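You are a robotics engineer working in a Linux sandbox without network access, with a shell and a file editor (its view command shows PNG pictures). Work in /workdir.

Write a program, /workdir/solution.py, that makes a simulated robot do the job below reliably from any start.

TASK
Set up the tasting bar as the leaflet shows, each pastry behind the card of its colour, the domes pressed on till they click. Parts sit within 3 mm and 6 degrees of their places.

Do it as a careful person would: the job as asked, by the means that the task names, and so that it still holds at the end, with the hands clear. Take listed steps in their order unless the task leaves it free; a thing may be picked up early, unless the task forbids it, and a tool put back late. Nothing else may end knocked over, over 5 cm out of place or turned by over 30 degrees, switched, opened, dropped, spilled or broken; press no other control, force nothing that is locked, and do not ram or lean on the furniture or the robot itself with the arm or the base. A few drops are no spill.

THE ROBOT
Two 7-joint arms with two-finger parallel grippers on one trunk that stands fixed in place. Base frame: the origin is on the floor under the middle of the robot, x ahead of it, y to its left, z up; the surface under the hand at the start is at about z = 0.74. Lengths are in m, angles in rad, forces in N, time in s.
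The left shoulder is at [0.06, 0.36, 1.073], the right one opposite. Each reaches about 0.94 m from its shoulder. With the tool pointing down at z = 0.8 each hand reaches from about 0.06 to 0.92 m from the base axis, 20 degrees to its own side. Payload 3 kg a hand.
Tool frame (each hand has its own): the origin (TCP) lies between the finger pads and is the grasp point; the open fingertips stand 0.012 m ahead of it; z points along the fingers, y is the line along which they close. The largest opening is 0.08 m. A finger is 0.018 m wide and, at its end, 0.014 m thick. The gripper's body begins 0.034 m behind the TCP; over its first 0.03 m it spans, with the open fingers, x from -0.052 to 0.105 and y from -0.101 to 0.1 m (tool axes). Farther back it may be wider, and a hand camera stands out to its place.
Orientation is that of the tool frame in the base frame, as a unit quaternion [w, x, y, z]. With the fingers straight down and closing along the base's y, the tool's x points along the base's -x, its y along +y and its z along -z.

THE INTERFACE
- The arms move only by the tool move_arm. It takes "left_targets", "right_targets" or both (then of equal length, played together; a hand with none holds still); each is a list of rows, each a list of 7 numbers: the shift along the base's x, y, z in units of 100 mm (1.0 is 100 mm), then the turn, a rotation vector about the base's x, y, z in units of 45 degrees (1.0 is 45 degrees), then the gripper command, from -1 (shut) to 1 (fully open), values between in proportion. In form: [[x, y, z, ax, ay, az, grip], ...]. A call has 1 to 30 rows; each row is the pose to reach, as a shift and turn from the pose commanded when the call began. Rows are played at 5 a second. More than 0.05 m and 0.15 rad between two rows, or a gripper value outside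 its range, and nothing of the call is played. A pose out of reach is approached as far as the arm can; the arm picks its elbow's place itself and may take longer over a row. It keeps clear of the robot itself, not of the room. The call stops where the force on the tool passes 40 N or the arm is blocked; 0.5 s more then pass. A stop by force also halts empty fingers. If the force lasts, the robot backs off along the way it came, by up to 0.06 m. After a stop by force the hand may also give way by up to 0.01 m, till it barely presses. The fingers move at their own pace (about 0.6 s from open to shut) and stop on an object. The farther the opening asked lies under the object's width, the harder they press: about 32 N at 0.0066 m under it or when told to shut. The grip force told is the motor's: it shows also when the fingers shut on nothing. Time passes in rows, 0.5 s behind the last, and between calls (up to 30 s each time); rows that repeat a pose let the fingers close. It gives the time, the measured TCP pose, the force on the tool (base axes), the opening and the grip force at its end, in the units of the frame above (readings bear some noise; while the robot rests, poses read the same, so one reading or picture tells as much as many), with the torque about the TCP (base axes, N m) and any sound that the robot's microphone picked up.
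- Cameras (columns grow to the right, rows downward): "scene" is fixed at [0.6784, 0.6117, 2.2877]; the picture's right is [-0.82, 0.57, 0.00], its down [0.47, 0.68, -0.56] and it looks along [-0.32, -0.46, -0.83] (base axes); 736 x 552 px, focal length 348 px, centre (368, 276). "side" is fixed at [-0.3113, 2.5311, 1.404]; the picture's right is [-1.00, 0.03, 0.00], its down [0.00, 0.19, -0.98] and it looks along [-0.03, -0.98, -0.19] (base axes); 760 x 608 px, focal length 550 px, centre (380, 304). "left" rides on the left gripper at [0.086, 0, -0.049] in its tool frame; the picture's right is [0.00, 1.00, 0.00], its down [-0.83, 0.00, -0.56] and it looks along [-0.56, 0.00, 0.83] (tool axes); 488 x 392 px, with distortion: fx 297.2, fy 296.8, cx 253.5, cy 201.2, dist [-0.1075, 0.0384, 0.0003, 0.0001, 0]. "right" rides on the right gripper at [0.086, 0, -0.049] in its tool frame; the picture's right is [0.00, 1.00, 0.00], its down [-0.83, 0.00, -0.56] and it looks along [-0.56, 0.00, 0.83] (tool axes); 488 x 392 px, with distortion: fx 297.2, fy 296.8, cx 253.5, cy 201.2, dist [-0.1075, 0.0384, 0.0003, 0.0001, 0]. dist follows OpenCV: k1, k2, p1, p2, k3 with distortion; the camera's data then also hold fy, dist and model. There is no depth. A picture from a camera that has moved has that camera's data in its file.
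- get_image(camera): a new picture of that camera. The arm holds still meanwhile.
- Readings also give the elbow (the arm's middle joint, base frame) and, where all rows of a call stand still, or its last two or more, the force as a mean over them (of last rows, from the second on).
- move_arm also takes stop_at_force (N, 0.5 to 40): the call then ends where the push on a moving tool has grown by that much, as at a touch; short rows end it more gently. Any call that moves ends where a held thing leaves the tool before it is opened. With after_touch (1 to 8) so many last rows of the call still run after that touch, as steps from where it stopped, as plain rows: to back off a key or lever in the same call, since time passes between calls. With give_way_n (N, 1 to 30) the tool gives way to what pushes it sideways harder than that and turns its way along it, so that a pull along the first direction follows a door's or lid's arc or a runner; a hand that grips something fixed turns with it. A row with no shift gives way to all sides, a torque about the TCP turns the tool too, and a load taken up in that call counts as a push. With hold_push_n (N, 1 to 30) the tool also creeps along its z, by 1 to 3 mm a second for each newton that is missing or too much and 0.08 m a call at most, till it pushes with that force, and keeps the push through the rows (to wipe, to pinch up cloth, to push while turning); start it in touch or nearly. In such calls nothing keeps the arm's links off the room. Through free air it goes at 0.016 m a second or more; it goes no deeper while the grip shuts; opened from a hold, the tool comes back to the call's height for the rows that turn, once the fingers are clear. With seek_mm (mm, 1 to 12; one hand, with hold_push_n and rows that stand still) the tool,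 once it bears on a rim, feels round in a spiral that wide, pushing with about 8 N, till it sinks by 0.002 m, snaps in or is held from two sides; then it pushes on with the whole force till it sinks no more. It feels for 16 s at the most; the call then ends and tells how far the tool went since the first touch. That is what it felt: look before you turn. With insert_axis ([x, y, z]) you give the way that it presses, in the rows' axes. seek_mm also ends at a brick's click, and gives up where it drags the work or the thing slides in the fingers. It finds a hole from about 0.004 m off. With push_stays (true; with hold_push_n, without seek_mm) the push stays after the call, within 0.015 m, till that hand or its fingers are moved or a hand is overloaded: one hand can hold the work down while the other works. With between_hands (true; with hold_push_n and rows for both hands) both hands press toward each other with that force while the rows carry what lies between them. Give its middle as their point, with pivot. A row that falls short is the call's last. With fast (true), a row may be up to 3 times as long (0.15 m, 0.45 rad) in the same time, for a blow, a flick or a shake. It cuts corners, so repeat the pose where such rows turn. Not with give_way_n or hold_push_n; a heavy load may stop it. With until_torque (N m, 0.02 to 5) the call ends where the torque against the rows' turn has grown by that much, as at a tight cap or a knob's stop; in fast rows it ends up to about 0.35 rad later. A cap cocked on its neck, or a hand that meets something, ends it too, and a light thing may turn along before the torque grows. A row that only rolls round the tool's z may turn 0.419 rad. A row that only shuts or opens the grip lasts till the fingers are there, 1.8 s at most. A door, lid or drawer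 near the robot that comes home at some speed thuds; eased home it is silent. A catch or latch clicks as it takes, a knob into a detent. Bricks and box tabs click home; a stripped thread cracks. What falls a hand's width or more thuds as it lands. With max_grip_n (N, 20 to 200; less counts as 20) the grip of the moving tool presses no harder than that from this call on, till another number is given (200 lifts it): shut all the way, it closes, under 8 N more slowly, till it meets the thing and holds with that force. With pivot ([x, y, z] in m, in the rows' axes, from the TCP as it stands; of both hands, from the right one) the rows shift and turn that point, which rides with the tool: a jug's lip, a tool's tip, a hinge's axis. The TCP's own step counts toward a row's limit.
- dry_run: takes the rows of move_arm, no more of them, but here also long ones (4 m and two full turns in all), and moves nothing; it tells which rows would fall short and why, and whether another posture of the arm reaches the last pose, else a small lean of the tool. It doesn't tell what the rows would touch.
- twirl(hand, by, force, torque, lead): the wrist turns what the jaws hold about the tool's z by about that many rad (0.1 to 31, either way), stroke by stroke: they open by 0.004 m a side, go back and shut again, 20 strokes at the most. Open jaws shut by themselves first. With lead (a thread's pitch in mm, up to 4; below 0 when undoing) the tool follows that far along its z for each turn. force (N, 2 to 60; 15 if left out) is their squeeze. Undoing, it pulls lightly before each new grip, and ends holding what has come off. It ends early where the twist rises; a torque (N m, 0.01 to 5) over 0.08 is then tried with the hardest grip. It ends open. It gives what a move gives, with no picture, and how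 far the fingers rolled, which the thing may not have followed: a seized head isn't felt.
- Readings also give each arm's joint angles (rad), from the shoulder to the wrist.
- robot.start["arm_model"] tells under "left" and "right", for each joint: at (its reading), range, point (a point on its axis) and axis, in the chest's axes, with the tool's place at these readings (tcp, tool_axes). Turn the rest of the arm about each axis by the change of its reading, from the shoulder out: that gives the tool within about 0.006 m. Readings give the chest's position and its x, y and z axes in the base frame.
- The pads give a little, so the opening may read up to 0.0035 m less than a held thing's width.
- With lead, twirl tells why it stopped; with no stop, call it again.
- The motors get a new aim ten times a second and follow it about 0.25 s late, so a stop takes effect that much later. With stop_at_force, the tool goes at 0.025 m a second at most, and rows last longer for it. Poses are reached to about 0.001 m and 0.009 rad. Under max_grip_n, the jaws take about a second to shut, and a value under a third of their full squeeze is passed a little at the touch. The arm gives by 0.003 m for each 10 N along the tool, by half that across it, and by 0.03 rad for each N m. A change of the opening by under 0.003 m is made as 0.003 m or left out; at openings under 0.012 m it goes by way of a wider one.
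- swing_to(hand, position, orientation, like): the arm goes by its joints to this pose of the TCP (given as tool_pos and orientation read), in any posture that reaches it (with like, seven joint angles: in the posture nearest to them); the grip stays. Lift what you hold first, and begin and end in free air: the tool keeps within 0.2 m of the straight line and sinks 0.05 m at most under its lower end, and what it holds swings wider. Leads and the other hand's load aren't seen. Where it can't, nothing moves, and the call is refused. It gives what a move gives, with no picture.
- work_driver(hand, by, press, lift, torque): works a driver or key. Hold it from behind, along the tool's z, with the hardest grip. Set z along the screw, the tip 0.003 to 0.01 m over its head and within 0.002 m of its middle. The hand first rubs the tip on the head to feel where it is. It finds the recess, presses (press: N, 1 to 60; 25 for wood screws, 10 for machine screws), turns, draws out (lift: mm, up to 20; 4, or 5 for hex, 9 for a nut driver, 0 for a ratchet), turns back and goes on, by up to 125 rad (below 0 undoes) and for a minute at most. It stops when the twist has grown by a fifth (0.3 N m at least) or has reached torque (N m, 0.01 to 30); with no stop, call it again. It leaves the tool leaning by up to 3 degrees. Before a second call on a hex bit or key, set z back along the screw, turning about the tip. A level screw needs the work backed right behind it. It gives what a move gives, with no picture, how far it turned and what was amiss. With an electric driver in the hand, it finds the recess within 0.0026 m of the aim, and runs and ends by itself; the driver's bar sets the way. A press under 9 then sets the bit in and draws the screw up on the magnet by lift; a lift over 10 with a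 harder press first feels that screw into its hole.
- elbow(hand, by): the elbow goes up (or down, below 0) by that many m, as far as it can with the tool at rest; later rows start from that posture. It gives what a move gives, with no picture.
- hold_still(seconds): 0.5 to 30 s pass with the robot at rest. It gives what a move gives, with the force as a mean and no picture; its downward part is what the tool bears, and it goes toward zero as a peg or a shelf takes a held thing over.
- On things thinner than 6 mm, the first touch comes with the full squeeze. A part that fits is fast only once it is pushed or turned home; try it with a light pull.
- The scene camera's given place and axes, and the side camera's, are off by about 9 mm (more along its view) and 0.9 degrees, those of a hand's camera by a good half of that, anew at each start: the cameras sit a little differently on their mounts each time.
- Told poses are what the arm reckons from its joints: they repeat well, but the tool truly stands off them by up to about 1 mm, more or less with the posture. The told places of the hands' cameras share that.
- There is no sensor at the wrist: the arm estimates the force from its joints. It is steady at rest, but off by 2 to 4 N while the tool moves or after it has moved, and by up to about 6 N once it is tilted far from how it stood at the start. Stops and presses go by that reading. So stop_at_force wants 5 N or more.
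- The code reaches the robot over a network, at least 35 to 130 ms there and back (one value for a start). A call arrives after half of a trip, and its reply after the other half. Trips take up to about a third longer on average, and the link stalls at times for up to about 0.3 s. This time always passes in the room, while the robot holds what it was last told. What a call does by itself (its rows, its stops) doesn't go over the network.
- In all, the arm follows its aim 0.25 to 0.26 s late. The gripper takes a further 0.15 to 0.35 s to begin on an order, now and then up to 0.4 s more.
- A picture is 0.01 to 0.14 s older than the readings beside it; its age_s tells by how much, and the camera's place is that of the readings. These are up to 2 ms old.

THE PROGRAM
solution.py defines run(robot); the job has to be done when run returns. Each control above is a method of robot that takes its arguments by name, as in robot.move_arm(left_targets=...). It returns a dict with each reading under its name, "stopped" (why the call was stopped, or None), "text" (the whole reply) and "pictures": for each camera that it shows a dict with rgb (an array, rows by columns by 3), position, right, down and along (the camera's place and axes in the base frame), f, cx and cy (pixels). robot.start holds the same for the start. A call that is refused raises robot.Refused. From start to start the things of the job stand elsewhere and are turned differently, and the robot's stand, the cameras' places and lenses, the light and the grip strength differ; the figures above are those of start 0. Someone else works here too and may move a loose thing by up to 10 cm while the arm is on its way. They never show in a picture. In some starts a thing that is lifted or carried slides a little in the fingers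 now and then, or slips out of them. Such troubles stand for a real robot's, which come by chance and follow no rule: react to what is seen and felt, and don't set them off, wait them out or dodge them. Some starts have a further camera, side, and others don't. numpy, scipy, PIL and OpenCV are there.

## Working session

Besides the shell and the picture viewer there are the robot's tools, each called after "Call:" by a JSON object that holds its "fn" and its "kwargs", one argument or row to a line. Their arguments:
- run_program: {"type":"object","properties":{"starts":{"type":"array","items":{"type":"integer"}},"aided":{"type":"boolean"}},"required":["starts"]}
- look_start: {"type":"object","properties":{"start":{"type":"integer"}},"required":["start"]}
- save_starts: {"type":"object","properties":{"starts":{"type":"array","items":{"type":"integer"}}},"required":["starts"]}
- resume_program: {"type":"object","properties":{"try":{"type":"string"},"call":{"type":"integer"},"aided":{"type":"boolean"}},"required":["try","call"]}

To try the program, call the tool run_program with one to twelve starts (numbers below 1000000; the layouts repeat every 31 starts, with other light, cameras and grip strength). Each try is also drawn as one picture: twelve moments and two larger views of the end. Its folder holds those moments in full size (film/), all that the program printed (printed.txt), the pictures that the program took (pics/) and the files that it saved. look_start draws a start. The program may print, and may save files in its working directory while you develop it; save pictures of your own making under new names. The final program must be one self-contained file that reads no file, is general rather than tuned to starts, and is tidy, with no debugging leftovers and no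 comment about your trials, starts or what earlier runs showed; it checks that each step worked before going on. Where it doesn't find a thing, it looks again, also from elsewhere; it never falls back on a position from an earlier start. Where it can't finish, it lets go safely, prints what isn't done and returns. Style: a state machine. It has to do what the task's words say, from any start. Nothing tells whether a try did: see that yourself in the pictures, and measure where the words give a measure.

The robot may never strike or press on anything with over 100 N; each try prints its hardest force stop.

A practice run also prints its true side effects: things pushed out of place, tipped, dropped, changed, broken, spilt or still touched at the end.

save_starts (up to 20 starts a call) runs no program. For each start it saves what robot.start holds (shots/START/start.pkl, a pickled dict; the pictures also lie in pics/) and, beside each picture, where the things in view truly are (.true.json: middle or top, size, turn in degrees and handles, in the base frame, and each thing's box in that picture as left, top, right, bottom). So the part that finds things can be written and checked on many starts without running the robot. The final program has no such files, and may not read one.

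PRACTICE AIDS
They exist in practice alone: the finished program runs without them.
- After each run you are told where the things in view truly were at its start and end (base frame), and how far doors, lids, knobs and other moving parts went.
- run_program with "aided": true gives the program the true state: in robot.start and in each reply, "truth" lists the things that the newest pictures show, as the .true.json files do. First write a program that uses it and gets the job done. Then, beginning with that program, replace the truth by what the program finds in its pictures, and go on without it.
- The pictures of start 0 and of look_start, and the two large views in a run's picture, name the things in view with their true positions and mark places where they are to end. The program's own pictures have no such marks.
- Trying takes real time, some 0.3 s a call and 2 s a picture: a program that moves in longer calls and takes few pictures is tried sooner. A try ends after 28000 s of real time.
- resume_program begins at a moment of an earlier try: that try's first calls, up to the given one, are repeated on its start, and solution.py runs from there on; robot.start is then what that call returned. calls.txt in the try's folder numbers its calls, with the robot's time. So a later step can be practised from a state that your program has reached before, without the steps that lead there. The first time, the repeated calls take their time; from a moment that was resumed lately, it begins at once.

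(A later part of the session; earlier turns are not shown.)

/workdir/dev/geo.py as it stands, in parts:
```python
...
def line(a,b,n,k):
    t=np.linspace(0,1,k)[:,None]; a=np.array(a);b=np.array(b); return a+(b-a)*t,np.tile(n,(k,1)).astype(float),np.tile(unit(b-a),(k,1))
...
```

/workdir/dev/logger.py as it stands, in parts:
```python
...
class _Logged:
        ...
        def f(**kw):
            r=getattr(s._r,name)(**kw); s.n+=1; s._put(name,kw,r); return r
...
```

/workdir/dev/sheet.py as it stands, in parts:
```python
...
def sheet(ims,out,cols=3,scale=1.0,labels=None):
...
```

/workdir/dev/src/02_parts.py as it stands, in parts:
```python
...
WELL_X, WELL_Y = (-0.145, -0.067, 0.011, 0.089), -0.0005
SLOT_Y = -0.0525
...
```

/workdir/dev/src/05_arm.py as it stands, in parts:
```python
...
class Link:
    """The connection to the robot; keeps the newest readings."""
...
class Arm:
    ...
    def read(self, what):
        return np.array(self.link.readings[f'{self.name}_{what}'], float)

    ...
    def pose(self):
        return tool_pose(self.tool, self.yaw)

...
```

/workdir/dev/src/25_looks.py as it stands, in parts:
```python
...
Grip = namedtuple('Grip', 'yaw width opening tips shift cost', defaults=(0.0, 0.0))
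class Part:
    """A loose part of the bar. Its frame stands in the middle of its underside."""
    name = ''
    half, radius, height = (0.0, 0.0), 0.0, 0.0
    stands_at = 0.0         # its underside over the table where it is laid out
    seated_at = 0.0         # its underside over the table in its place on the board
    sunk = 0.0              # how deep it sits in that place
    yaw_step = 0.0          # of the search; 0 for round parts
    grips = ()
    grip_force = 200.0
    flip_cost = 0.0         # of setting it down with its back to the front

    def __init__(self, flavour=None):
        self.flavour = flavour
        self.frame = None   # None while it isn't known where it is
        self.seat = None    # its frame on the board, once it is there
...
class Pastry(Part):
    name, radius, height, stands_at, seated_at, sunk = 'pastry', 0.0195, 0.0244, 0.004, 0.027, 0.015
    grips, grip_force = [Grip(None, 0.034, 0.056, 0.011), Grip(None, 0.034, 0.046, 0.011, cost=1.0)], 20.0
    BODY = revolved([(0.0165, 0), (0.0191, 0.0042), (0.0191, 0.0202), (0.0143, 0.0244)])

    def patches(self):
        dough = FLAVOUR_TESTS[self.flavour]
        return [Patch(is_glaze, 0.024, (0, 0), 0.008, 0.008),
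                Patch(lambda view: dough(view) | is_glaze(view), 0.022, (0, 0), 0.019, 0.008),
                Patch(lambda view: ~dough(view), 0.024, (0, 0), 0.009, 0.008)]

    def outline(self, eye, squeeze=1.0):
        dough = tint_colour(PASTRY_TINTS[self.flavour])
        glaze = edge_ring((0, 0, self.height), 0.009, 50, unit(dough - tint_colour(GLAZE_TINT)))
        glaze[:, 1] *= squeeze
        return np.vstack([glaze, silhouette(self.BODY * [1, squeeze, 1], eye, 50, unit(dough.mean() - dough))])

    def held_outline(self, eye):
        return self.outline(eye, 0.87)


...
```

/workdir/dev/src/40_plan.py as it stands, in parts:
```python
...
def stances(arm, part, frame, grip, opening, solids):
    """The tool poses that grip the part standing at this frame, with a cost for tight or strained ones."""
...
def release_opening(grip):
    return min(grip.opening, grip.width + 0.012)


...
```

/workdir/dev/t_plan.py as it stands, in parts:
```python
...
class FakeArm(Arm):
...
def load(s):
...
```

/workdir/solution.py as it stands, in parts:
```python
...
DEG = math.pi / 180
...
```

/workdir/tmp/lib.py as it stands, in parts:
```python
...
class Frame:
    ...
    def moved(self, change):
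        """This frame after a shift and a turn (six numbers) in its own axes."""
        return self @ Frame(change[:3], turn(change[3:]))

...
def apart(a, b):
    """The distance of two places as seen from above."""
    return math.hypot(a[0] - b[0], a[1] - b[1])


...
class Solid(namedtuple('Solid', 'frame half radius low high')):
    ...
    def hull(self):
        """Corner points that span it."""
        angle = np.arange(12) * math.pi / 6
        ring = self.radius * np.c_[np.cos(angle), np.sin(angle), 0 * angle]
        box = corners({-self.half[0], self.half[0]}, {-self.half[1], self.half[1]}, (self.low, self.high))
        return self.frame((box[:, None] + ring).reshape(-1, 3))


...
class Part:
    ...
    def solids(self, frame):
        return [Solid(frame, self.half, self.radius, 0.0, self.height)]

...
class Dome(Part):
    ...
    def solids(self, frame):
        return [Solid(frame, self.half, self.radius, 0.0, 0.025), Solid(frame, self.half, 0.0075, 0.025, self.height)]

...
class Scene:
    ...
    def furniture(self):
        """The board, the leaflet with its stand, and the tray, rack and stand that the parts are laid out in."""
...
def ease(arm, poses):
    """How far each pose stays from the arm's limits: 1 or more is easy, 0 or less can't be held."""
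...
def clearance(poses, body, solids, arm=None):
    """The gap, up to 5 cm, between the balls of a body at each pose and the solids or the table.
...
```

```bash
cd /workdir && cat dev/src/35_reach.py dev/src/40_plan.py dev/t_plan.py dev/runs.py dev/build.sh dev/logger.py dev/exp_survey.py
```

```text
# ---------------------------------------------------------------- reach and clearance

FINGERTIP, FINGER_HALF = 0.0124, 0.009
UPPER_ARM, FOREARM, FOREARM_KINK = 0.3266, 0.3928, 12 * DEG
WRIST_BACK, WRIST_ASIDE, WRIST_RADIUS = 0.2104, 0.088, 0.06


def balls(x, y, z, radius):
    """Balls (x, y, z, radius) that fill the shell of a box."""
    lines = [np.linspace(low + radius, high - radius, max(1, math.ceil((high - low - 2 * radius) / (1.7 * radius)) + 1))
             if high - low > 2 * radius else np.array([(low + high) / 2]) for low, high in (x, y, z)]
    centres = corners(*lines)
    shell = np.any((centres == centres.min(axis=0)) | (centres == centres.max(axis=0)), axis=1)
    return np.c_[centres[shell], np.full(shell.sum(), radius)]


HAND = np.vstack([
    balls((-0.024, 0.024), (-0.106, 0.106), (-0.056, -0.031), 0.0125),
    balls((-0.034, 0.034), (-0.106, 0.106), (-0.12, -0.052), 0.034),
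    balls((-0.058, -0.028), (-0.019, 0.019), (-0.088, -0.039), 0.012),
    balls((0.069, 0.112), (-0.02, 0.02), (-0.088, -0.043), 0.011),
    balls((0.03, 0.09), (-0.02, 0.02), (-0.11, -0.07), 0.02),
    balls((-0.075, 0.075), (-0.075, 0.075), (-0.15, -0.1), 0.025),
    balls((-0.048, 0.048), (-0.048, 0.048), (-0.3, -0.12), 0.048)])


def fingers(opening):
    inner = opening / 2
    finger = np.vstack([balls((-FINGER_HALF, FINGER_HALF), (inner, inner + 0.014), (-0.006, FINGERTIP), 0.0035),
                        balls((-0.01, 0.01), (inner + 0.004, inner + 0.02), (-0.02, -0.004), 0.008),
                        balls((-0.011, 0.011), (inner + 0.006, inner + 0.028), (-0.04, -0.016), 0.011)])
    return np.vstack([finger, finger * [1, -1, 1, 1]])


def load_balls(part, held):
    """Balls round a part that sits at the frame `held` in the tool."""
    x, y = np.add(part.half, part.radius)
    shell = balls((-x, x), (-y, y), (0, part.height), 0.008)
    shell = shell[np.hypot(shell[:, 0], shell[:, 1]) < max(x, y) + (0.0 if part.radius else 1.0)]
    return np.c_[held(shell[:, :3]), shell[:, 3]]


def wrists(arm, poses):
    back = -tool_axes(poses)[:, :, 2]
    on_axis = poses[:, :3] + WRIST_BACK * back
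    inward = arm.shoulder - on_axis
    return on_axis + WRIST_ASIDE * unit(inward - back * np.sum(inward * back, axis=1)[:, None])


def ease(arm, poses):
    """How far each pose stays from the arm's limits: 1 or more is easy, 0 or less can't be held."""
    line = wrists(arm, poses) - arm.shoulder
    length, azimuth = np.linalg.norm(line, axis=1), np.arctan2(line[:, 1], line[:, 0])
    at_wrist = np.arccos(np.clip((FOREARM ** 2 + length ** 2 - UPPER_ARM ** 2) / (2 * FOREARM * length), -1, 1))
    forearm_slope = -np.arcsin(line[:, 2] / length) + at_wrist + FOREARM_KINK
    along = tool_axes(poses)[:, :, 2]
    tool_slope = np.arctan2(-along[:, 2], along[:, 0] * np.cos(azimuth) + along[:, 1] * np.sin(azimuth))
    roll = poses[:, 3] - azimuth
    return np.min([(0.7165 - length) / 0.02, (length - 0.25) / 0.05, (tool_slope - forearm_slope - 5 * DEG) / (15 * DEG),
                   (roll - arm.yaw_range[0] - 8 * DEG) / (15 * DEG), (arm.yaw_range[1] - 8 * DEG - roll) / (15 * DEG)], axis=0)


def clearance(poses, body, solids, arm=None):
    """The gap, up to 5 cm, between the balls of a body at each pose and the solids or the table.

    With an arm, its wrist and the near end of its forearm count too.
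    """
    centres = poses[:, None, :3] + np.einsum('nij,kj->nki', tool_axes(poses), body[:, :3])
    radii = body[:, 3]
    if arm:
        wrist = wrists(arm, poses)[:, None]
        centres = np.hstack([centres, wrist + unit(arm.shoulder - wrist) * np.array([0.0, 0.07, 0.14])[:, None]])
        radii = np.r_[radii, [WRIST_RADIUS] * 3]
    radii = np.broadcast_to(radii, centres.shape[:2])
    bottoms = centres[..., 2] - radii
    gaps = np.minimum(bottoms - TABLE_Z, 0.05)
    for solid in solids:
        hull = solid.hull()
        low, high = hull.min(axis=0) - 0.03, hull.max(axis=0) + 0.03
        near = ((bottoms < high[2]) & (centres[..., 0] + radii > low[0]) & (centres[..., 0] - radii < high[0])
                & (centres[..., 1] + radii > low[1]) & (centres[..., 1] - radii < high[1]))
        gaps[near] = np.minimum(gaps[near], solid.distance(centres[near]) - radii[near])
    return gaps.min(axis=1)


def find_route(arm, start, goal, solids, body):
    """Waypoints from start to goal: up, across at the lowest height that is clear, and down. None if there are none."""
    def pulled_in(pose, pitch_share):
        inward = unit((arm.shoulder - pose[:3]) * [1, 1, 0])
        distance = apart(pose, arm.shoulder)
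        return np.r_[pose[:3] + (distance - np.clip(distance, 0.5, 0.66)) * inward, pose[3], pose[4:] * pitch_share]

    def is_clear(waypoints, margin):
        poses = np.array(spaced(waypoints, 0.015, 0.12))
        return ease(arm, poses).min() > least_ease and clearance(poses, body, solids, arm).min() > margin

    ends = np.array([start, goal])
    least_ease = min(0.0, ease(arm, ends).min() - 0.1)
    start_gap, goal_gap = np.minimum(clearance(ends, body, solids, arm) - 0.003, 0.002)
    for lift in (0.0, 0.015, 0.03, 0.05, 0.07, 0.09, 0.12, 0.15, 0.19, 0.24):
        height = goal[2] + lift
        a, b = raised(start, max(0.0, height - start[2])), raised(goal, lift)
        if not (is_clear([start, a], start_gap) and is_clear([b, goal], goal_gap)):
            break
        for way in ([a, b], [a, raised(b, a[2] - b[2]), b], [a, pulled_in(a, 1), pulled_in(b, 1), b],
                    [a, pulled_in(a, 0), pulled_in(b, 0), b]):
            if is_clear(way, 0.014):
                return way + [goal]
    return None


# ---------------------------------------------------------------- choosing a hand and a grip

PITCHES = np.array([0, 10, -10, 20, -20, 28, 35, 42, 48]) * DEG
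YAWS = np.arange(-270, 270, 10) * DEG
LOOK_HEIGHT = 0.055

Stance = namedtuple('Stance', 'cost pose flipped')
Plan = namedtuple('Plan', 'cost arm part seat grip pick place')


def stances(arm, part, frame, grip, opening, solids):
    """The tool poses that grip the part standing at this frame, with a cost for tight or strained ones."""
    if grip.yaw is None:
        yaws, flips = YAWS, np.zeros(len(YAWS), bool)
    else:
        halves = np.arange(-3, 4)
        yaws, flips = frame.yaw + grip.yaw + halves * math.pi, halves % 2 == 1
    yaw, pitch, flipped = np.tile(yaws, len(PITCHES)), np.repeat(PITCHES, len(yaws)), np.tile(flips, len(PITCHES))
    height = grip.tips + FINGERTIP * np.cos(pitch) + FINGER_HALF * np.abs(np.sin(pitch))
    places = frame.origin + np.c_[-grip.shift * np.cos(yaw), -grip.shift * np.sin(yaw), height]
    poses = np.c_[places, yaw, pitch, 0 * yaw]
    eases = np.minimum(ease(arm, poses), ease(arm, raised(poses, LOOK_HEIGHT)))
    poses, flipped, eases = poses[eases > 0], flipped[eases > 0], eases[eases > 0]
    if not len(poses):
        return []
    hand_gap = np.min([clearance(raised(poses, z), HAND, solids, arm) for z in (0.0, LOOK_HEIGHT)], axis=0)
    hand_gap = np.minimum(hand_gap, clearance(poses, HAND, part.solids(frame)) + 0.006)
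    finger_gap = np.min([clearance(raised(poses, z), fingers(opening), solids) for z in (0.0, 0.015, 0.03)], axis=0)
    costs = (6 * np.clip(1 - hand_gap / 0.02, 0, 1) ** 2 + 6 * np.clip(1 - finger_gap / 0.008, 0, 1) ** 2
             + 3 * np.clip(1 - eases, 0, 1) ** 2 + np.abs(poses[:, 4]) / (15 * DEG))
    usable = (hand_gap > 0.001) & (finger_gap > 0.001)
    return [Stance(*entry) for entry in zip(costs[usable], poses[usable], flipped[usable])]


def release_opening(grip):
    return min(grip.opening, grip.width + 0.012)


def make_plans(scene, arms, jobs):
    """Ways to do one of the jobs, each a part and the frame it is to stand at; the cheapest first."""
    plans, known = [], {}
    for (part, seat), arm in itertools.product(jobs, arms):
        solids = scene.solids(but=part)
        for grip in part.grips:
            if (part, arm, grip) not in known:
                known[part, arm, grip] = stances(arm, part, part.frame, grip, grip.opening, solids)
            picks = known[part, arm, grip]
            if picks and (seat, arm, grip) not in known:
                known[seat, arm, grip] = stances(arm, part, seat, grip, release_opening(grip), solids)
            now = arm.pose
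            for pitch in PITCHES if picks else ():
                pairs = [(pick.cost + place.cost + grip.cost + 0.4 * abs(pick.pose[3] - now[3]) + 0.6 * abs(place.pose[3] - pick.pose[3])
                          + 2 * apart(now, pick.pose) + part.flip_cost * (pick.flipped != place.flipped), pick, place)
                         for pick in cheapest(picks, pitch) for place in cheapest(known[seat, arm, grip], pitch)]
                plans += [Plan(cost, arm, part, seat, grip, pick.pose, place.pose)
                          for cost, pick, place in sorted(pairs, key=lambda pair: pair[0])[:4]]
    return sorted(plans, key=lambda plan: plan.cost)


def cheapest(all_stances, pitch):
    return sorted((stance for stance in all_stances if stance.pose[4] == pitch), key=lambda stance: stance.cost)[:24]
import sys,time; sys.path.insert(0,'/workdir/dev')
from runs import *
G=lib(); globals().update(G)
scenes=pickle.load(open('/workdir/tmp/scenes.pkl','rb'))
TN={'cup':'cup','pastry':'bak','card':'flav','toothpick pot':'pot','rod':'rod','sign':'tasting sign','dome':'dome'}
class FakeArm(Arm):
    pose=None
def load(s):
    sc=Scene()
    if s in scenes:
        d=scenes[s]; sc.board=upright(*d['board']); sc.leaflet=upright(*d['leaflet'])
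        for p,f in zip(sc.parts,d['parts']): p.frame=upright(*f)
    else:
        T=truth(s); B=[t for t in T if 'board' in t['name']][0]; sc.board=upright((*B['centre'][:2],.74),B['yaw']*DEG)
        for p in sc.parts:
            t=[t for t in T if TN[p.name] in t['name'] and (p.flavour or '') in t['name']]
            if t: T.remove(t[0]); p.frame=upright((*t[0]['centre'][:2],.74+p.stands_at),t[0]['yaw']*DEG)
        c=np.array([p.frame.origin for p in sc.parts if isinstance(p,Card) and p.frame]); sc.leaflet=upright((c[:,0].max()+.05,c[:,1].mean(),.74),-90*DEG)
    sc.note_holders(); return sc
if __name__=='__main__':
  for s in map(int,sys.argv[1:]) if sys.argv[1:] else range(31):
    sc=load(s); t0=time.time()
    class R: start=pickle.load(open(f'/workdir/shots/{s}/start.pkl','rb'))
    link=Link(R); arms=[FakeArm(link,'left'),FakeArm(link,'right')]
    for a in arms: a.pose=a.park
    o=[]
    steps=[(Cup,[(None,x,WELL_Y) for x in WELL_X]),(Pastry,[(f,x,WELL_Y) for f,x in zip(FLAVOURS,WELL_X)]),(Dome,[(None,x,WELL_Y) for x in WELL_X]),(Card,[(f,x,SLOT_Y) for f,x in zip(FLAVOURS,WELL_X)]),(Pot,[(None,POT_WELL_X,WELL_Y)]),(Rod,[(None,x,HOLE_Y) for x in HOLE_X]),(Sign,[(None,0,HOLE_Y)])]
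    for kind,seats in steps:
        seats={(f,x):sc.board@upright((x,y,kind.seated_at)) for f,x,y in seats}; line=kind.name[:2]+':'
        while seats:
            jobs=[(p,fr) for (f,x),fr in seats.items() for p in sc.parts if isinstance(p,kind) and p.frame and not p.seat and p.flavour==f]
            if not jobs: break
            plans=make_plans(sc,arms,jobs); ok=None
            for k,pl in enumerate(plans[:40]):
                sol=sc.solids(but=pl.part); body=np.vstack([HAND,fingers(pl.grip.opening)])
                if not find_route(pl.arm,pl.arm.pose,raised(pl.pick,LOOK_HEIGHT),sc.solids(),body): continue
                held=tool_frame(pl.pick).inverse()@pl.part.frame
                if find_route(pl.arm,raised(pl.pick,.03),raised(pl.place,kind.sunk+.012),sol,np.vstack([body,load_balls(pl.part,held)])): ok=pl;break
            if not ok: line+=' FAIL%d(%s)'%(len(plans),','.join({str(j[0])[:3] for j in jobs})); break
            line+=' %s%s%s%s'%(pl.arm.name[0],'%d'%round(pl.pick[4]/DEG) if pl.pick[4] else '','e' if pl.grip.cost else '','#%d'%k if k else '')+('[%.0f]'%pl.cost if pl.cost>14 else '')
            pl.part.seat=sc.board.inverse()@pl.seat; pl.part.frame=pl.seat; seats={k:v for k,v in seats.items() if v is not pl.seat}
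            for a in arms: a.pose=raised(pl.place,.06) if a is pl.arm else a.park
        if len(line)>3: o.append(line)
    print(s,'|'.join(o),'%.0fs'%(time.time()-t0),flush=True)
import pickle,cv2,numpy as np,glob,os,sys,json
sys.path.insert(0,'/workdir/dev')
from sheet import sheet
def lib():
    g={}
    exec(compile(''.join(open(f).read() for f in sorted(glob.glob('/workdir/dev/src/*.py'))),'/workdir/tmp/lib.py','exec'),g)
    open('/workdir/tmp/lib.py','w').write(''.join(open(f).read() for f in sorted(glob.glob('/workdir/dev/src/*.py'))))
    return g
def log(run,rgb=True):
    d=run if '/' in run else f'/workdir/runs/{run}'; o=[]
    fs=iter(sorted([f for f in glob.glob(d+'/pics/*.png') if not os.path.basename(f).startswith('000')],key=lambda f:int(os.path.basename(f).split('_')[0])))
    with open(d+'/log.pkl','rb') as f:
        while True:
            try: n,name,kw,r=pickle.load(f)
            except EOFError: break
            if rgb:
                for c,p in r['pictures'].items():
                    fn=f'{d}/pics/000_{c}.png' if name=='start' else (next(fs) if name=='get_image' else '')
                    if os.path.exists(fn): p['rgb']=cv2.imread(fn)[:,:,::-1].copy(); p['file']=os.path.basename(fn)
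            o.append((n,name,kw,r))
    return o
def pics(run):
    "list of (n, hand, picture, readings)"
    o=[];rd=None
    for n,name,kw,r in log(run):
        if 'left_tool_pos' in r: rd=r
        if name=='get_image': o.append((n,kw['camera'],r['pictures'][kw['camera']],rd))
    return o
def truth(start):
    th={}
    for f in glob.glob(f'/workdir/shots/{start%31}/pics/*.true.json'):
        for t in json.load(open(f))['things']: th[(t['name'],tuple(t['centre']))]=t
    return list(th.values())
if __name__=='__main__':
    run=sys.argv[1]; cols=int(sys.argv[2]); sc=float(sys.argv[3]); ns=[int(a) for a in sys.argv[4:]]
    fs=sorted(glob.glob(f'/workdir/runs/{run}/pics/*.png'),key=lambda f:int(os.path.basename(f).split('_')[0]))
    num=lambda f:int(os.path.basename(f).split('_')[0])
    if len(ns)==2 and ns[1]<0: fs=[f for f in fs if ns[0]<=num(f)<=-ns[1]]
    else: fs=[f for f in fs if (num(f) in ns if ns else num(f)>0)]
    sheet([cv2.imread(f) for f in fs],'/workdir/tmp/a.png',cols,sc,[os.path.basename(f)[:-4] for f in fs])
def survey(G,run,n=None):
    L=log(run); st=L[0][3]; cams={}; views={'left':[],'right':[]}
    for h in views:
        w,x,y,z=st[h+'_orientation']; cams[h]=G['Camera'](st['pictures'][h],G['Frame'](st[h+'_tool_pos'],G['Rotation'].from_quat([x,y,z,w]).as_matrix()))
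    for k,h,p,rd in pics(run)[:n]: views[h].append(G['View'](p,cams[h],rd[h+'_grip_width']))
    return cams,views
SURV=lambda: sorted(glob.glob('/workdir/runs/00[67]_start*'),key=lambda r:int(r.split('start')[1]))

def calibrated(G,run,n=12):
    cams,views=survey(G,run,n)
    for h in views:
        cams[h].correction[:3]=G['find_pads'](views[h])
        for v in views[h]: v.update()
    b=G['spot_board'](views['left']+views['right']); fits={h:G['calibrate'](views[h],b) for h in views}
    return cams,views,fits
def bgr(v,gain=150): return np.clip(v.colour[:,:,::-1]*gain,0,255).astype(np.uint8).copy()
def draw(v,outline,frame,scale=2,crop=None,col=(0,0,255)):
    im=bgr(v); im=cv2.resize(im,None,fx=scale,fy=scale,interpolation=cv2.INTER_CUBIC); px=(v.project(frame(outline[:,:3]))+0.5)*scale-0.5
    for q in px: cv2.circle(im,tuple(np.clip(q,-9999,9999).round().astype(int).tolist()),1,col,-1)
    if crop:
        c=np.clip(np.median(px,axis=0),crop//2,np.array(im.shape[1::-1])-crop//2).astype(int); im=im[c[1]-crop//2:c[1]+crop//2,c[0]-crop//2:c[0]+crop//2]
    return im
def side(v,c,nx,ny,res,grid=5,gain=150):
    d=np.array(c)-v.place; d[2]=0; d/=np.linalg.norm(d); ex=np.array([d[1],-d[0],0]); ey=np.array([0,0,1.])
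    gx,gy=np.meshgrid((np.arange(nx)-nx//2)*res,-(np.arange(ny)-ny//2)*res)
    uv=v.project(np.array(c)+gx[...,None]*ex+gy[...,None]*ey).astype(np.float32)
    im=cv2.remap(bgr(v,gain),uv[...,0],uv[...,1],cv2.INTER_CUBIC); k=grid/1000/res
    for i in range(-40,41):
        x=int(round(nx//2+i*k)); y=int(round(ny//2-i*k))
        if i%2==0: cv2.putText(im,str(i*grid),(x-10,12),0,.35,(0,0,255)); cv2.putText(im,str(i*grid),(0,y+4),0,.35,(0,0,255))
        for j in range(-40,41): cv2.circle(im,(x,int(round(ny//2-j*k))),1,(0,0,255),-1)
    return im
def closeups(G,run,start,startrun=None):
    "dict file number -> View, using the stored calibration of that start"
    cal=pickle.load(open('/workdir/tmp/cal.pkl','rb')); cams=survey(G,startrun or [r for r in SURV() if r.endswith('start%d'%start)][0],0)[0]; o={}
    for h in cams: cams[h].correction,cams[h].table_tint=cal[start,h][:2]
    for k,h,p,rd in pics(run): o[int(p['file'].split('_')[0])]=G['View'](p,cams[h],rd[h+'_grip_width'])
    return o
#!/bin/bash
# build.sh [experiment.py] : src + experiment + logger ; build.sh final : src only
cd /workdir
if [ "$1" = final ]; then cat dev/src/*.py > solution.py; else cat dev/src/*.py $1 dev/logger.py > solution.py; fi
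python3 -m py_compile solution.py


import pickle as _pk
class _Logged:
    def __init__(s,robot):
        s._r=robot; s.start=robot.start; s.Refused=robot.Refused; s._f=open('log.pkl','wb'); s.n=0; s._put('start',{},robot.start)
    def _put(s,name,kw,r):
        r=dict(r); r['pictures']={c:{k:v for k,v in p.items() if k!='rgb'} for c,p in r.get('pictures',{}).items()}
        _pk.dump((s.n,name,kw,r),s._f); s._f.flush()
    def __getattr__(s,name):
        def f(**kw):
            r=getattr(s._r,name)(**kw); s.n+=1; s._put(name,kw,r); return r
        return f
_run=run
def run(robot):
    global LOG
    LOG=_Logged(robot)
    _run(LOG)
def run(robot):
    link=Link(robot); arms=[Arm(link,'left'),Arm(link,'right')]
    park=lambda a: pose_at((0.42,0.48*a.side,1.12),0,15*DEG)
    for a in arms: a.move(park(a))
    for a in arms:
        s=a.side
        for p in [park(a),pose_at((.68,.42*s,1.12),0,5*DEG),pose_at((.66,.07*s,1.12),10*s*DEG,5*DEG),pose_at((.45,.08*s,1.12),0,15*DEG),
                  pose_at((.63,.08*s,1.03),-110*s*DEG,10*DEG),pose_at((.60,.0*s,1.0),45*s*DEG,10*DEG)]:
            st=a.move(p,rest=2); r=link.call('get_image',camera=a.name)
            if st or np.abs(a.pose-p)[:3].max()>0.002: print(st,np.round(a.pose-p,4))
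        a.move(park(a))
```

View /workdir/start0/pics/000_scene.png

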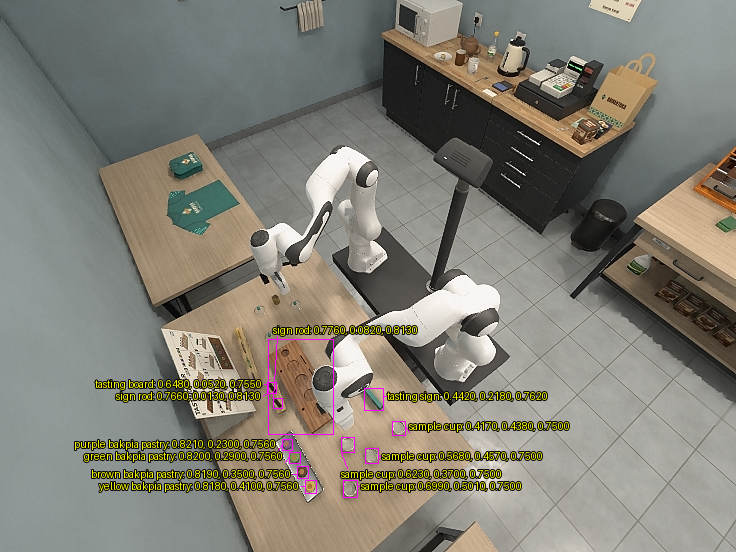

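```bash
cd /workdir && python3 - <<'E'
import re
p='dev/src/25_looks.py'; s=open(p).read()
s=s.replace("""    yaw_step = 0.0          # of the search""","""    drop = 0.0              # how far over that place it has to be let go
    yaw_step = 0.0          # of the search""")
s=s.replace("""    grips, grip_force = [Grip(None, 0.034, 0.056, 0.011), Grip(None, 0.034, 0.046, 0.011, cost=1.0)], 20.0""","""    drop, grip_force = 0.006, 20.0
    grips = [Grip(None, 0.034, 0.056, 0.011), Grip(None, 0.034, 0.046, 0.011, cost=1.0)]""")
open(p,'w').write(s)
p='dev/src/40_plan.py'; s=open(p).read()
s=s.replace("stances(arm, part, seat, grip, release_opening(grip), solids)","stances(arm, part, seat.moved((0, 0, part.drop, 0, 0, 0)), grip, release_opening(grip), solids)")
open(p,'w').write(s)
E
timeout 500 python3 dev/t_plan.py 0 1 2 3 4 5 6 7 8 9 10 11 12 13
```

```text
0 cu: l l l l10|pa: l l l l|do: r r r r10|ca: r-10e r-10e r-10e r-10e|to: r|ro: l l|si: r 6s
1 cu: l l10 l10 l10|pa: l-20 l-20 FAIL0(gre,pur)|do: l r r l|ca: r-10e r-10e r-10e r-10e|to: r|ro: l l|si: r 6s
2 cu: l l l10 l10|pa: l l l l-10|do: l r r l|ca: r-10e r-10e re r-10e|to: r|ro: r l|si: FAIL0(sig) 7s
3 cu: l l10 l10 l35|pa: l l l l|do: r r r l|ca: r-10e r-10e r-10e r-10e|to: r|ro: r l|si: l 7s
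4 cu: l l l l10|pa: l l l-10 l-10|do: r r r r|ca: r-10e re[29] re[29] FAIL0(pur)|to: l|ro: l l|si: FAIL0(sig) 6s
5 cu: l l l10 l-10|pa: l-10 l-20 l-20 FAIL0(pur)|do: r r l r|ca: r-10e r-10e r-10e re|to: r|ro: l l|si: r 6s
6 cu: l l l r|pa: l l l-10 l-10|do: r r r l|ca: r-10e r-10e r-10e FAIL0(pur)|to: r10|ro: r r-10|si: l 7s
7 cu: l l l10 r|pa: l l l-10 l-20|do: r r r r10|ca: r-10e r-10e r-10e FAIL0(pur)|to: r|ro: l l|si: l10 6s
8 cu: l l l l-10|pa: l l l l-10|do: l r r r|ca: r-10e r-10e r-10e FAIL0(pur)|to: r|ro: r r|si: l-10 6s
9 cu: l l l l35|pa: l l l l-10|do: r r r l|ca: r-10e r-10e r-10e FAIL0(pur)|to: r|ro: r r|si: r 6s
10 cu: l l l10 l-10|pa: l l l l|do: r r r r10|ca: r-10e r-10e r-10e r-10e|to: r|ro: l l-10|si: l 6s
11 cu: l l l l10|pa: l l l-10 l-10|do: r r r l|ca: r-10e r-10e r-10e FAIL0(pur)|to: r|ro: r r-10|si: l 6s
12 cu: l l l l10|pa: l l l l-10|do: l r r r|ca: r-10e r-10e r-20e r-20e[17]|to: r|ro: l-10 l-10|si: FAIL0(sig) 5s
13 cu: l l l-10 r-10|pa: l l-10 l-20 l-20|do: r r r r10|ca: r-10e r-10e r-10e r-10e|to: r|ro: r r|si: r10 6s
```

```bash
cd /workdir && cat > tmp/lay.py <<'E'
import sys; sys.path.insert(0,'/workdir/dev')
from t_plan import *
def drawscene(sc,title):
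    S=500; im=np.full((460,820,3),255,np.uint8)
    P=lambda p:(int(410-p[1]*S),int(560-p[0]*S))
    col={'cup':(150,150,150),'pastry':(0,0,255),'dome':(200,150,0),'card':(200,0,200),'toothpick pot':(0,160,200),'rod':(0,0,0),'sign':(120,120,0)}
    for so in sc.furniture():
        h=cv2.convexHull(np.array([P(p) for p in so.hull()],np.int32)); cv2.polylines(im,[h],True,(0,120,0),1)
    for p in sc.parts:
        if p.frame:
            for so in p.solids(p.frame):
                h=cv2.convexHull(np.array([P(q) for q in so.hull()],np.int32)); cv2.polylines(im,[h],True,col[p.name],2)
    for x in WELL_X: cv2.circle(im,P(sc.board((x,0,0))),13,(0,120,0),1); cv2.line(im,P(sc.board((x-.025,SLOT_Y,0))),P(sc.board((x+.025,SLOT_Y,0))),(0,120,0),1)
    for s in (1,-1):
        for r in (.7,.8,.9): cv2.circle(im,P((.06,.36*s)),int(r*S),(220,220,220),1)
    cv2.putText(im,title,(5,25),0,.8,(0,0,0),2); return im
if __name__=='__main__':
    ims=[drawscene(load(int(s)),s) for s in sys.argv[1:]]
    sheet(ims,'/workdir/tmp/a.png',2,1.0,['']*len(ims))
E
python3 tmp/lay.py 0 2 4 12 19 24
```

```text
(no output)
```

View /workdir/tmp/a.png

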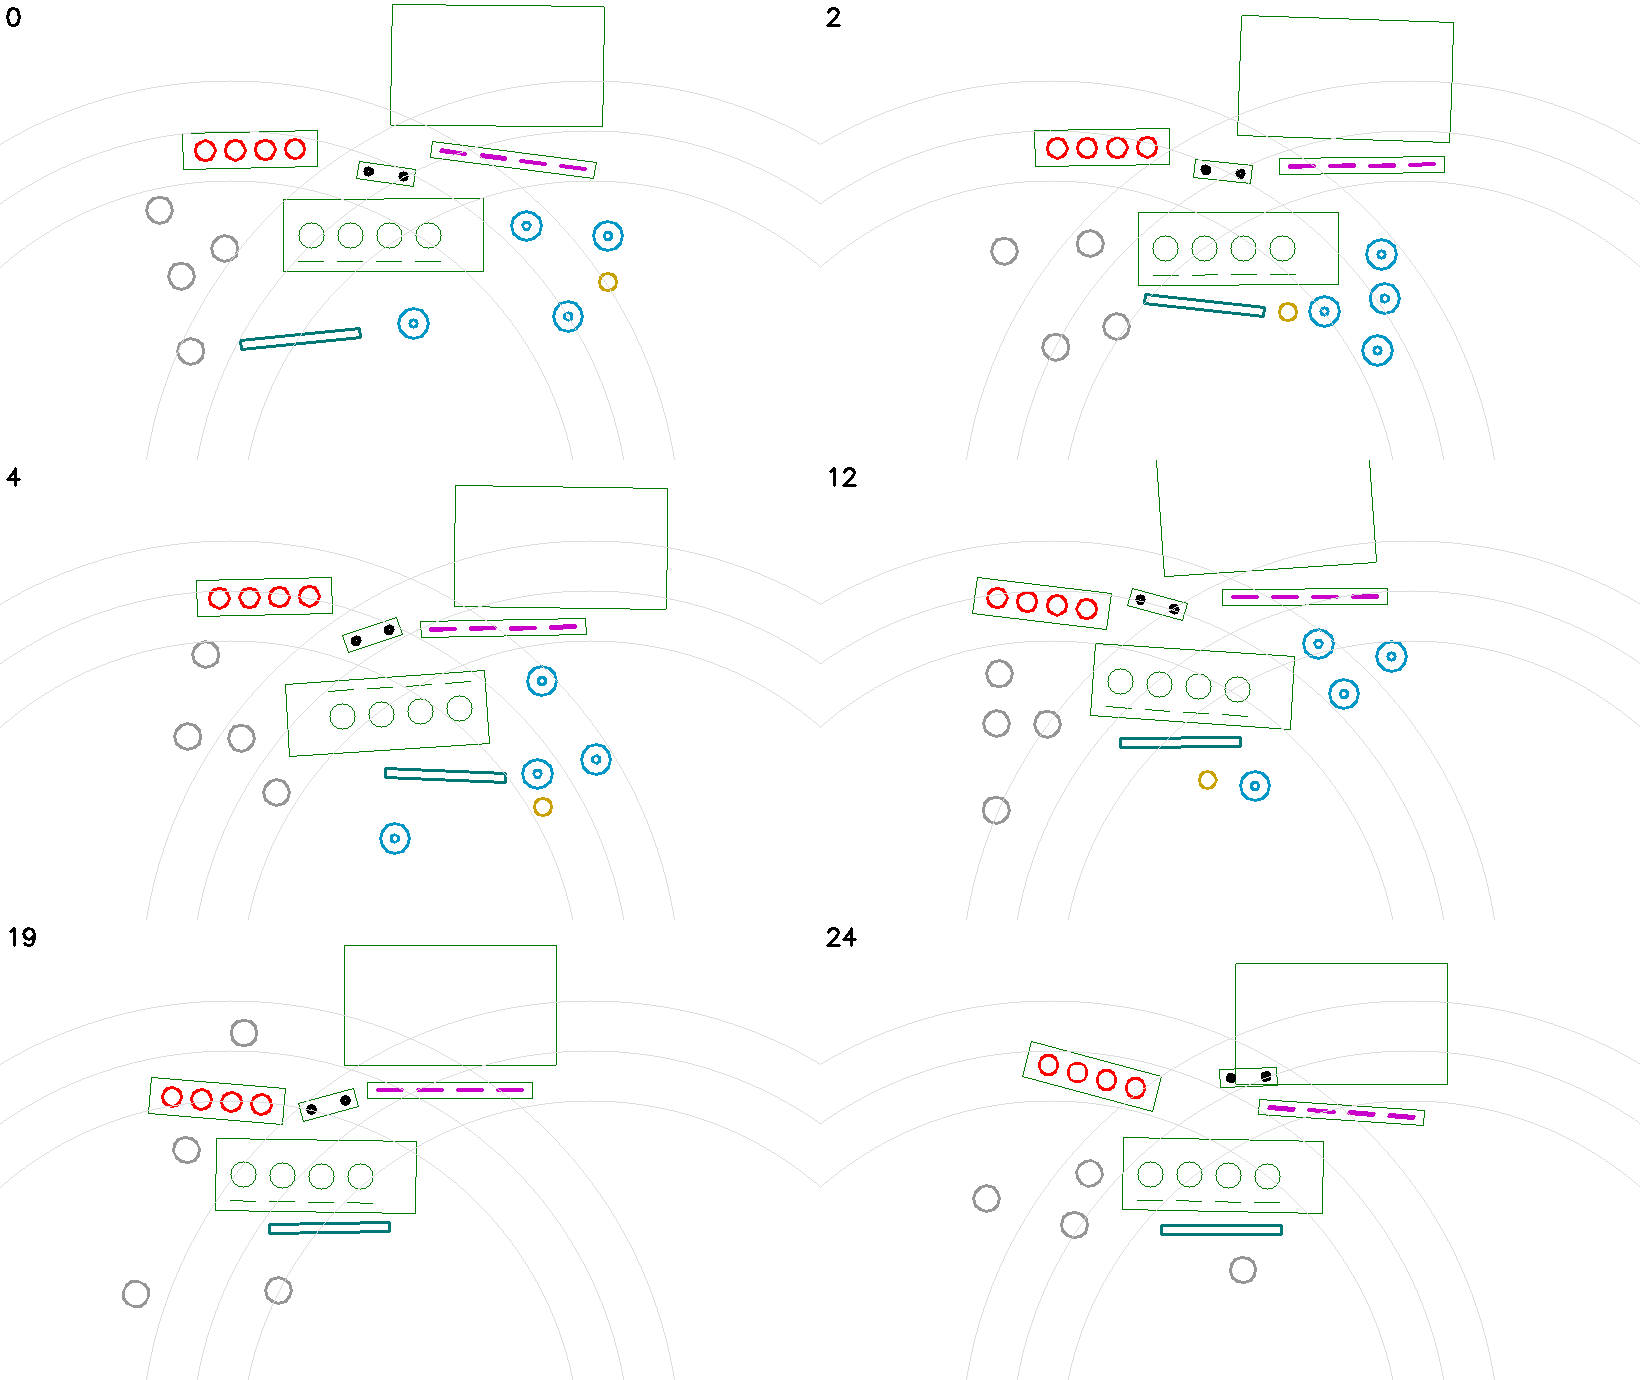

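```bash
cd /workdir && python3 tmp/lay.py 1 5 22 23 25 28 && cat > tmp/why.py <<'E'
import sys; sys.path.insert(0,'/workdir/dev')
from t_plan import *
s=int(sys.argv[1]); name=sys.argv[2]
sc=load(s)
class R: start=pickle.load(open(f'/workdir/shots/{s}/start.pkl','rb'))
link=Link(R); arms=[FakeArm(link,'left'),FakeArm(link,'right')]
for p in sc.parts:
    if p.name==name and p.frame:
        for a in arms:
            for g in p.grips:
                st=stances(a,p,p.frame,g,g.opening,sc.solids(but=p))
                d={}
                for x in st: k=round(x.pose[4]/DEG); d[k]=min(d.get(k,(99,0)),(round(x.cost,1),round(x.pose[3]/DEG)))
                if st or a.name=='left': print(p,a.name,round(apart(p.frame.origin,a.shoulder),3),g.opening,{k:(float(v[0]),v[1]) for k,v in d.items()})
E
python3 tmp/why.py 1 pastry; python3 tmp/why.py 5 pastry; python3 tmp/why.py 23 cup;  python3 tmp/why.py 25 cup
```

```text
green pastry left 0.846 0.056 {}
green pastry left 0.846 0.046 {}
yellow pastry left 0.826 0.056 {-10: (4.6, -30), 20: (1.6, -140), -20: (1.4, -40), 28: (1.9, -140), 35: (2.9, -130), 42: (4.4, 110), 48: (4.8, 110)}
yellow pastry left 0.826 0.046 {10: (4.4, -200), -10: (3.4, -30), 20: (1.4, -150), -20: (1.4, -40), 28: (1.9, -140), 35: (2.9, -130), 42: (4.4, 110), 48: (4.8, 110)}
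purple pastry left 0.863 0.056 {}
purple pastry left 0.863 0.046 {}
brown pastry left 0.834 0.056 {-20: (6.1, -50)}
brown pastry left 0.834 0.046 {20: (8.1, -200), -20: (6.1, -50), 28: (9.4, -190)}
green pastry left 0.858 0.056 {20: (6.6, -200), -20: (6.6, -20)}
green pastry left 0.858 0.046 {20: (6.0, -200), -20: (6.0, -20)}
yellow pastry left 0.809 0.056 {10: (2.0, -200), -10: (0.9, -40), 20: (1.4, -130), -20: (1.4, -60), 28: (1.9, -130), 35: (3.0, -130), 42: (4.0, 100), 48: (4.7, 100)}
yellow pastry left 0.809 0.046 {10: (1.4, -140), -10: (0.9, -40), 20: (1.4, -130), -20: (1.4, -60), 28: (1.9, -130), 35: (2.6, -130), 42: (4.0, 100), 48: (4.7, 100)}
purple pastry left 0.888 0.056 {}
purple pastry left 0.888 0.046 {}
brown pastry left 0.831 0.056 {20: (2.8, -200), -20: (1.4, -40), 28: (4.0, -200), 35: (7.0, -200)}
brown pastry left 0.831 0.046 {20: (1.9, -200), -20: (1.4, -40), 28: (2.7, -200), 35: (5.5, -200)}
cup left 0.356 0.068 {10: (0.7, -50), -10: (0.7, -190), 20: (1.3, -90), -20: (1.3, -190), 28: (1.9, -90), 35: (2.3, -90), 42: (2.8, -10), 48: (3.8, 50)}
cup right 0.647 0.068 {0: (0.0, -110), 10: (0.7, -100), -10: (0.7, -110), 20: (1.3, -60), -20: (1.3, -120), 28: (1.9, -50), 35: (2.3, -20), 42: (2.8, -10), 48: (3.8, 110)}
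cup left 0.585 0.068 {0: (0.0, -170), 10: (0.7, -110), -10: (0.7, -180), 20: (1.3, -100), -20: (1.3, -180), 28: (1.9, -90), 35: (2.3, -90), 42: (2.8, -80), 48: (3.8, -90)}
cup left 0.797 0.068 {0: (2.8, -200), 10: (0.7, -180), -10: (0.7, -50), 20: (1.3, -180), -20: (1.3, -60), 28: (1.9, -140), 35: (2.6, -130), 42: (4.3, -120), 48: (6.3, -120)}
cup left 0.883 0.068 {}
cup left 0.476 0.068 {0: (0.3, -220), 10: (0.7, -110), -10: (0.7, -210), 20: (1.3, -110), -20: (1.4, -120), 28: (1.9, -120), 35: (2.5, -120), 42: (3.1, -130), 48: (3.8, -130)}
cup right 0.639 0.068 {0: (0.0, -130), 10: (0.7, -120), -10: (0.7, -130), 20: (1.3, -70), -20: (1.3, -120), 28: (1.9, 120), 35: (2.3, 120), 42: (2.8, 120), 48: (3.8, 120)}
cup left 0.635 0.068 {0: (0.0, -190), 10: (0.7, -170), -10: (0.7, -190), 20: (1.3, -120), -20: (1.3, -130), 28: (1.9, -120), 35: (2.3, 0), 42: (3.4, 30), 48: (4.4, 100)}
cup left 0.869 0.068 {}
cup left 0.571 0.068 {0: (0.0, -180), 10: (0.7, -110), -10: (0.7, -180), 20: (1.3, -100), -20: (1.3, -180), 28: (1.9, -100), 35: (2.3, -100), 42: (2.8, -100), 48: (3.8, -100)}
```

View /workdir/tmp/a.png

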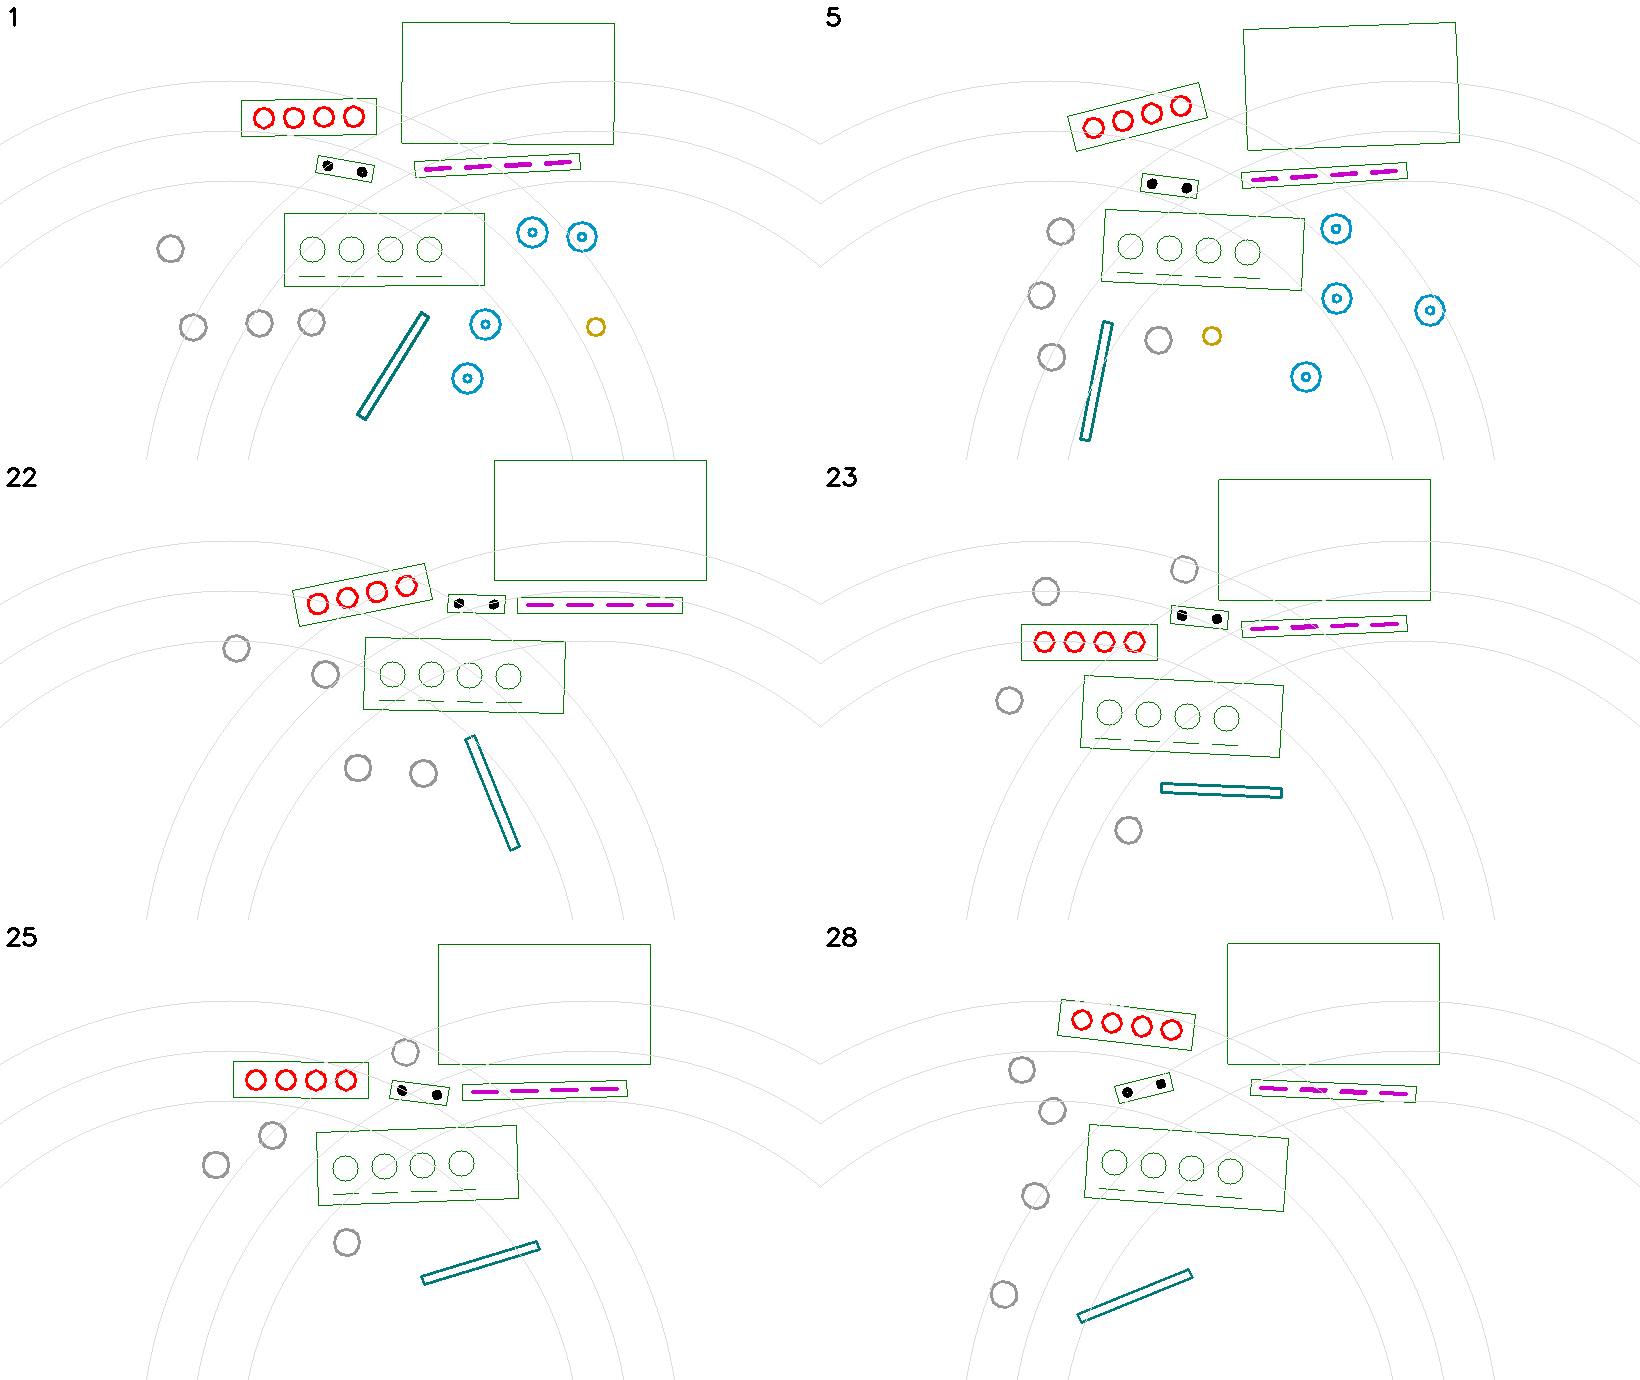

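```bash
cd /workdir && cat > tmp/gap.py <<'E'
import sys; sys.path.insert(0,'/workdir/dev')
from t_plan import *
for s in range(31):
  sc=load(s)
  class R: start=pickle.load(open(f'/workdir/shots/{s}/start.pkl','rb'))
  link=Link(R); arms=[FakeArm(link,'left'),FakeArm(link,'right')]; a=arms[0]
  rods=[p for p in sc.parts if isinstance(p,Rod) and p.frame]
  for p in sc.parts:
    if p.name in('cup','pastry') and p.frame and min(apart(p.frame.origin,b.shoulder) for b in arms)>0.815:
        g=p.grips[0]
        yaw,pitch,sh=[x.ravel() for x in np.meshgrid(np.arange(-220,130,5)*DEG,np.arange(-24,50,2)*DEG,[0,.004,-.004])]
        height=g.tips+FINGERTIP*np.cos(pitch)+FINGER_HALF*np.abs(np.sin(pitch))
        poses=np.c_[p.frame.origin+np.c_[sh*np.cos(yaw),sh*np.sin(yaw),height],yaw,pitch,0*yaw]
        poses=poses[ease(a,poses)>0]; o=[]
        for skip in ([],rods[:1],rods[1:],rods):
            sol=sc.furniture()+[so for q in sc.parts if q.frame and q is not p and q not in skip and q.name!=p.name for so in q.solids(q.frame)]
            gap=clearance(poses,HAND,sol,a); k=np.argmax(gap) if len(gap) else None
            o.append('%.0f(%.0f,%.0f)'%(gap[k]*1e3,poses[k,3]/DEG,poses[k,4]/DEG) if k is not None else '-')
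            if len(gap) and not skip and gap[k]>0.012: break
        else: print(s,p,round(apart(p.frame.origin,a.shoulder),3),*o,[round(apart(r.frame.origin,arms[1].shoulder),3) for r in rods])
E
python3 tmp/gap.py
```

```text
1 green pastry 0.846 -7(-40,-18) -7(-40,-18) 24(-200,18) 50(-195,14) [0.848, 0.897]
1 purple pastry 0.863 -13(-210,26) -13(-190,40) -1(-35,-24) 32(-215,26) [0.848, 0.897]
3 cup 0.875 11(-215,30) 11(-215,30) 26(-215,30) 38(-195,28) [0.787, 0.804]
5 purple pastry 0.888 -14(-170,42) -9(-165,46) 22(-215,36) 32(-195,34) [0.816, 0.863]
23 cup 0.883 -14(-205,46) -2(-215,46) -14(-205,46) 11(-215,34) [0.877, 0.836]
25 cup 0.869 -16(-185,26) -8(-190,30) -14(-185,40) 17(-205,24) [0.811, 0.773]
26 purple pastry 0.859 -7(-25,-20) 29(-35,-22) -7(-25,-20) 31(-25,-22) [0.854, 0.813]
28 green pastry 0.867 -2(-25,-24) 6(-210,28) 8(-150,38) 45(-200,24) [0.911, 0.885]
28 purple pastry 0.874 -14(-210,36) -14(-210,36) 7(-195,26) 31(-215,30) [0.911, 0.885]
```

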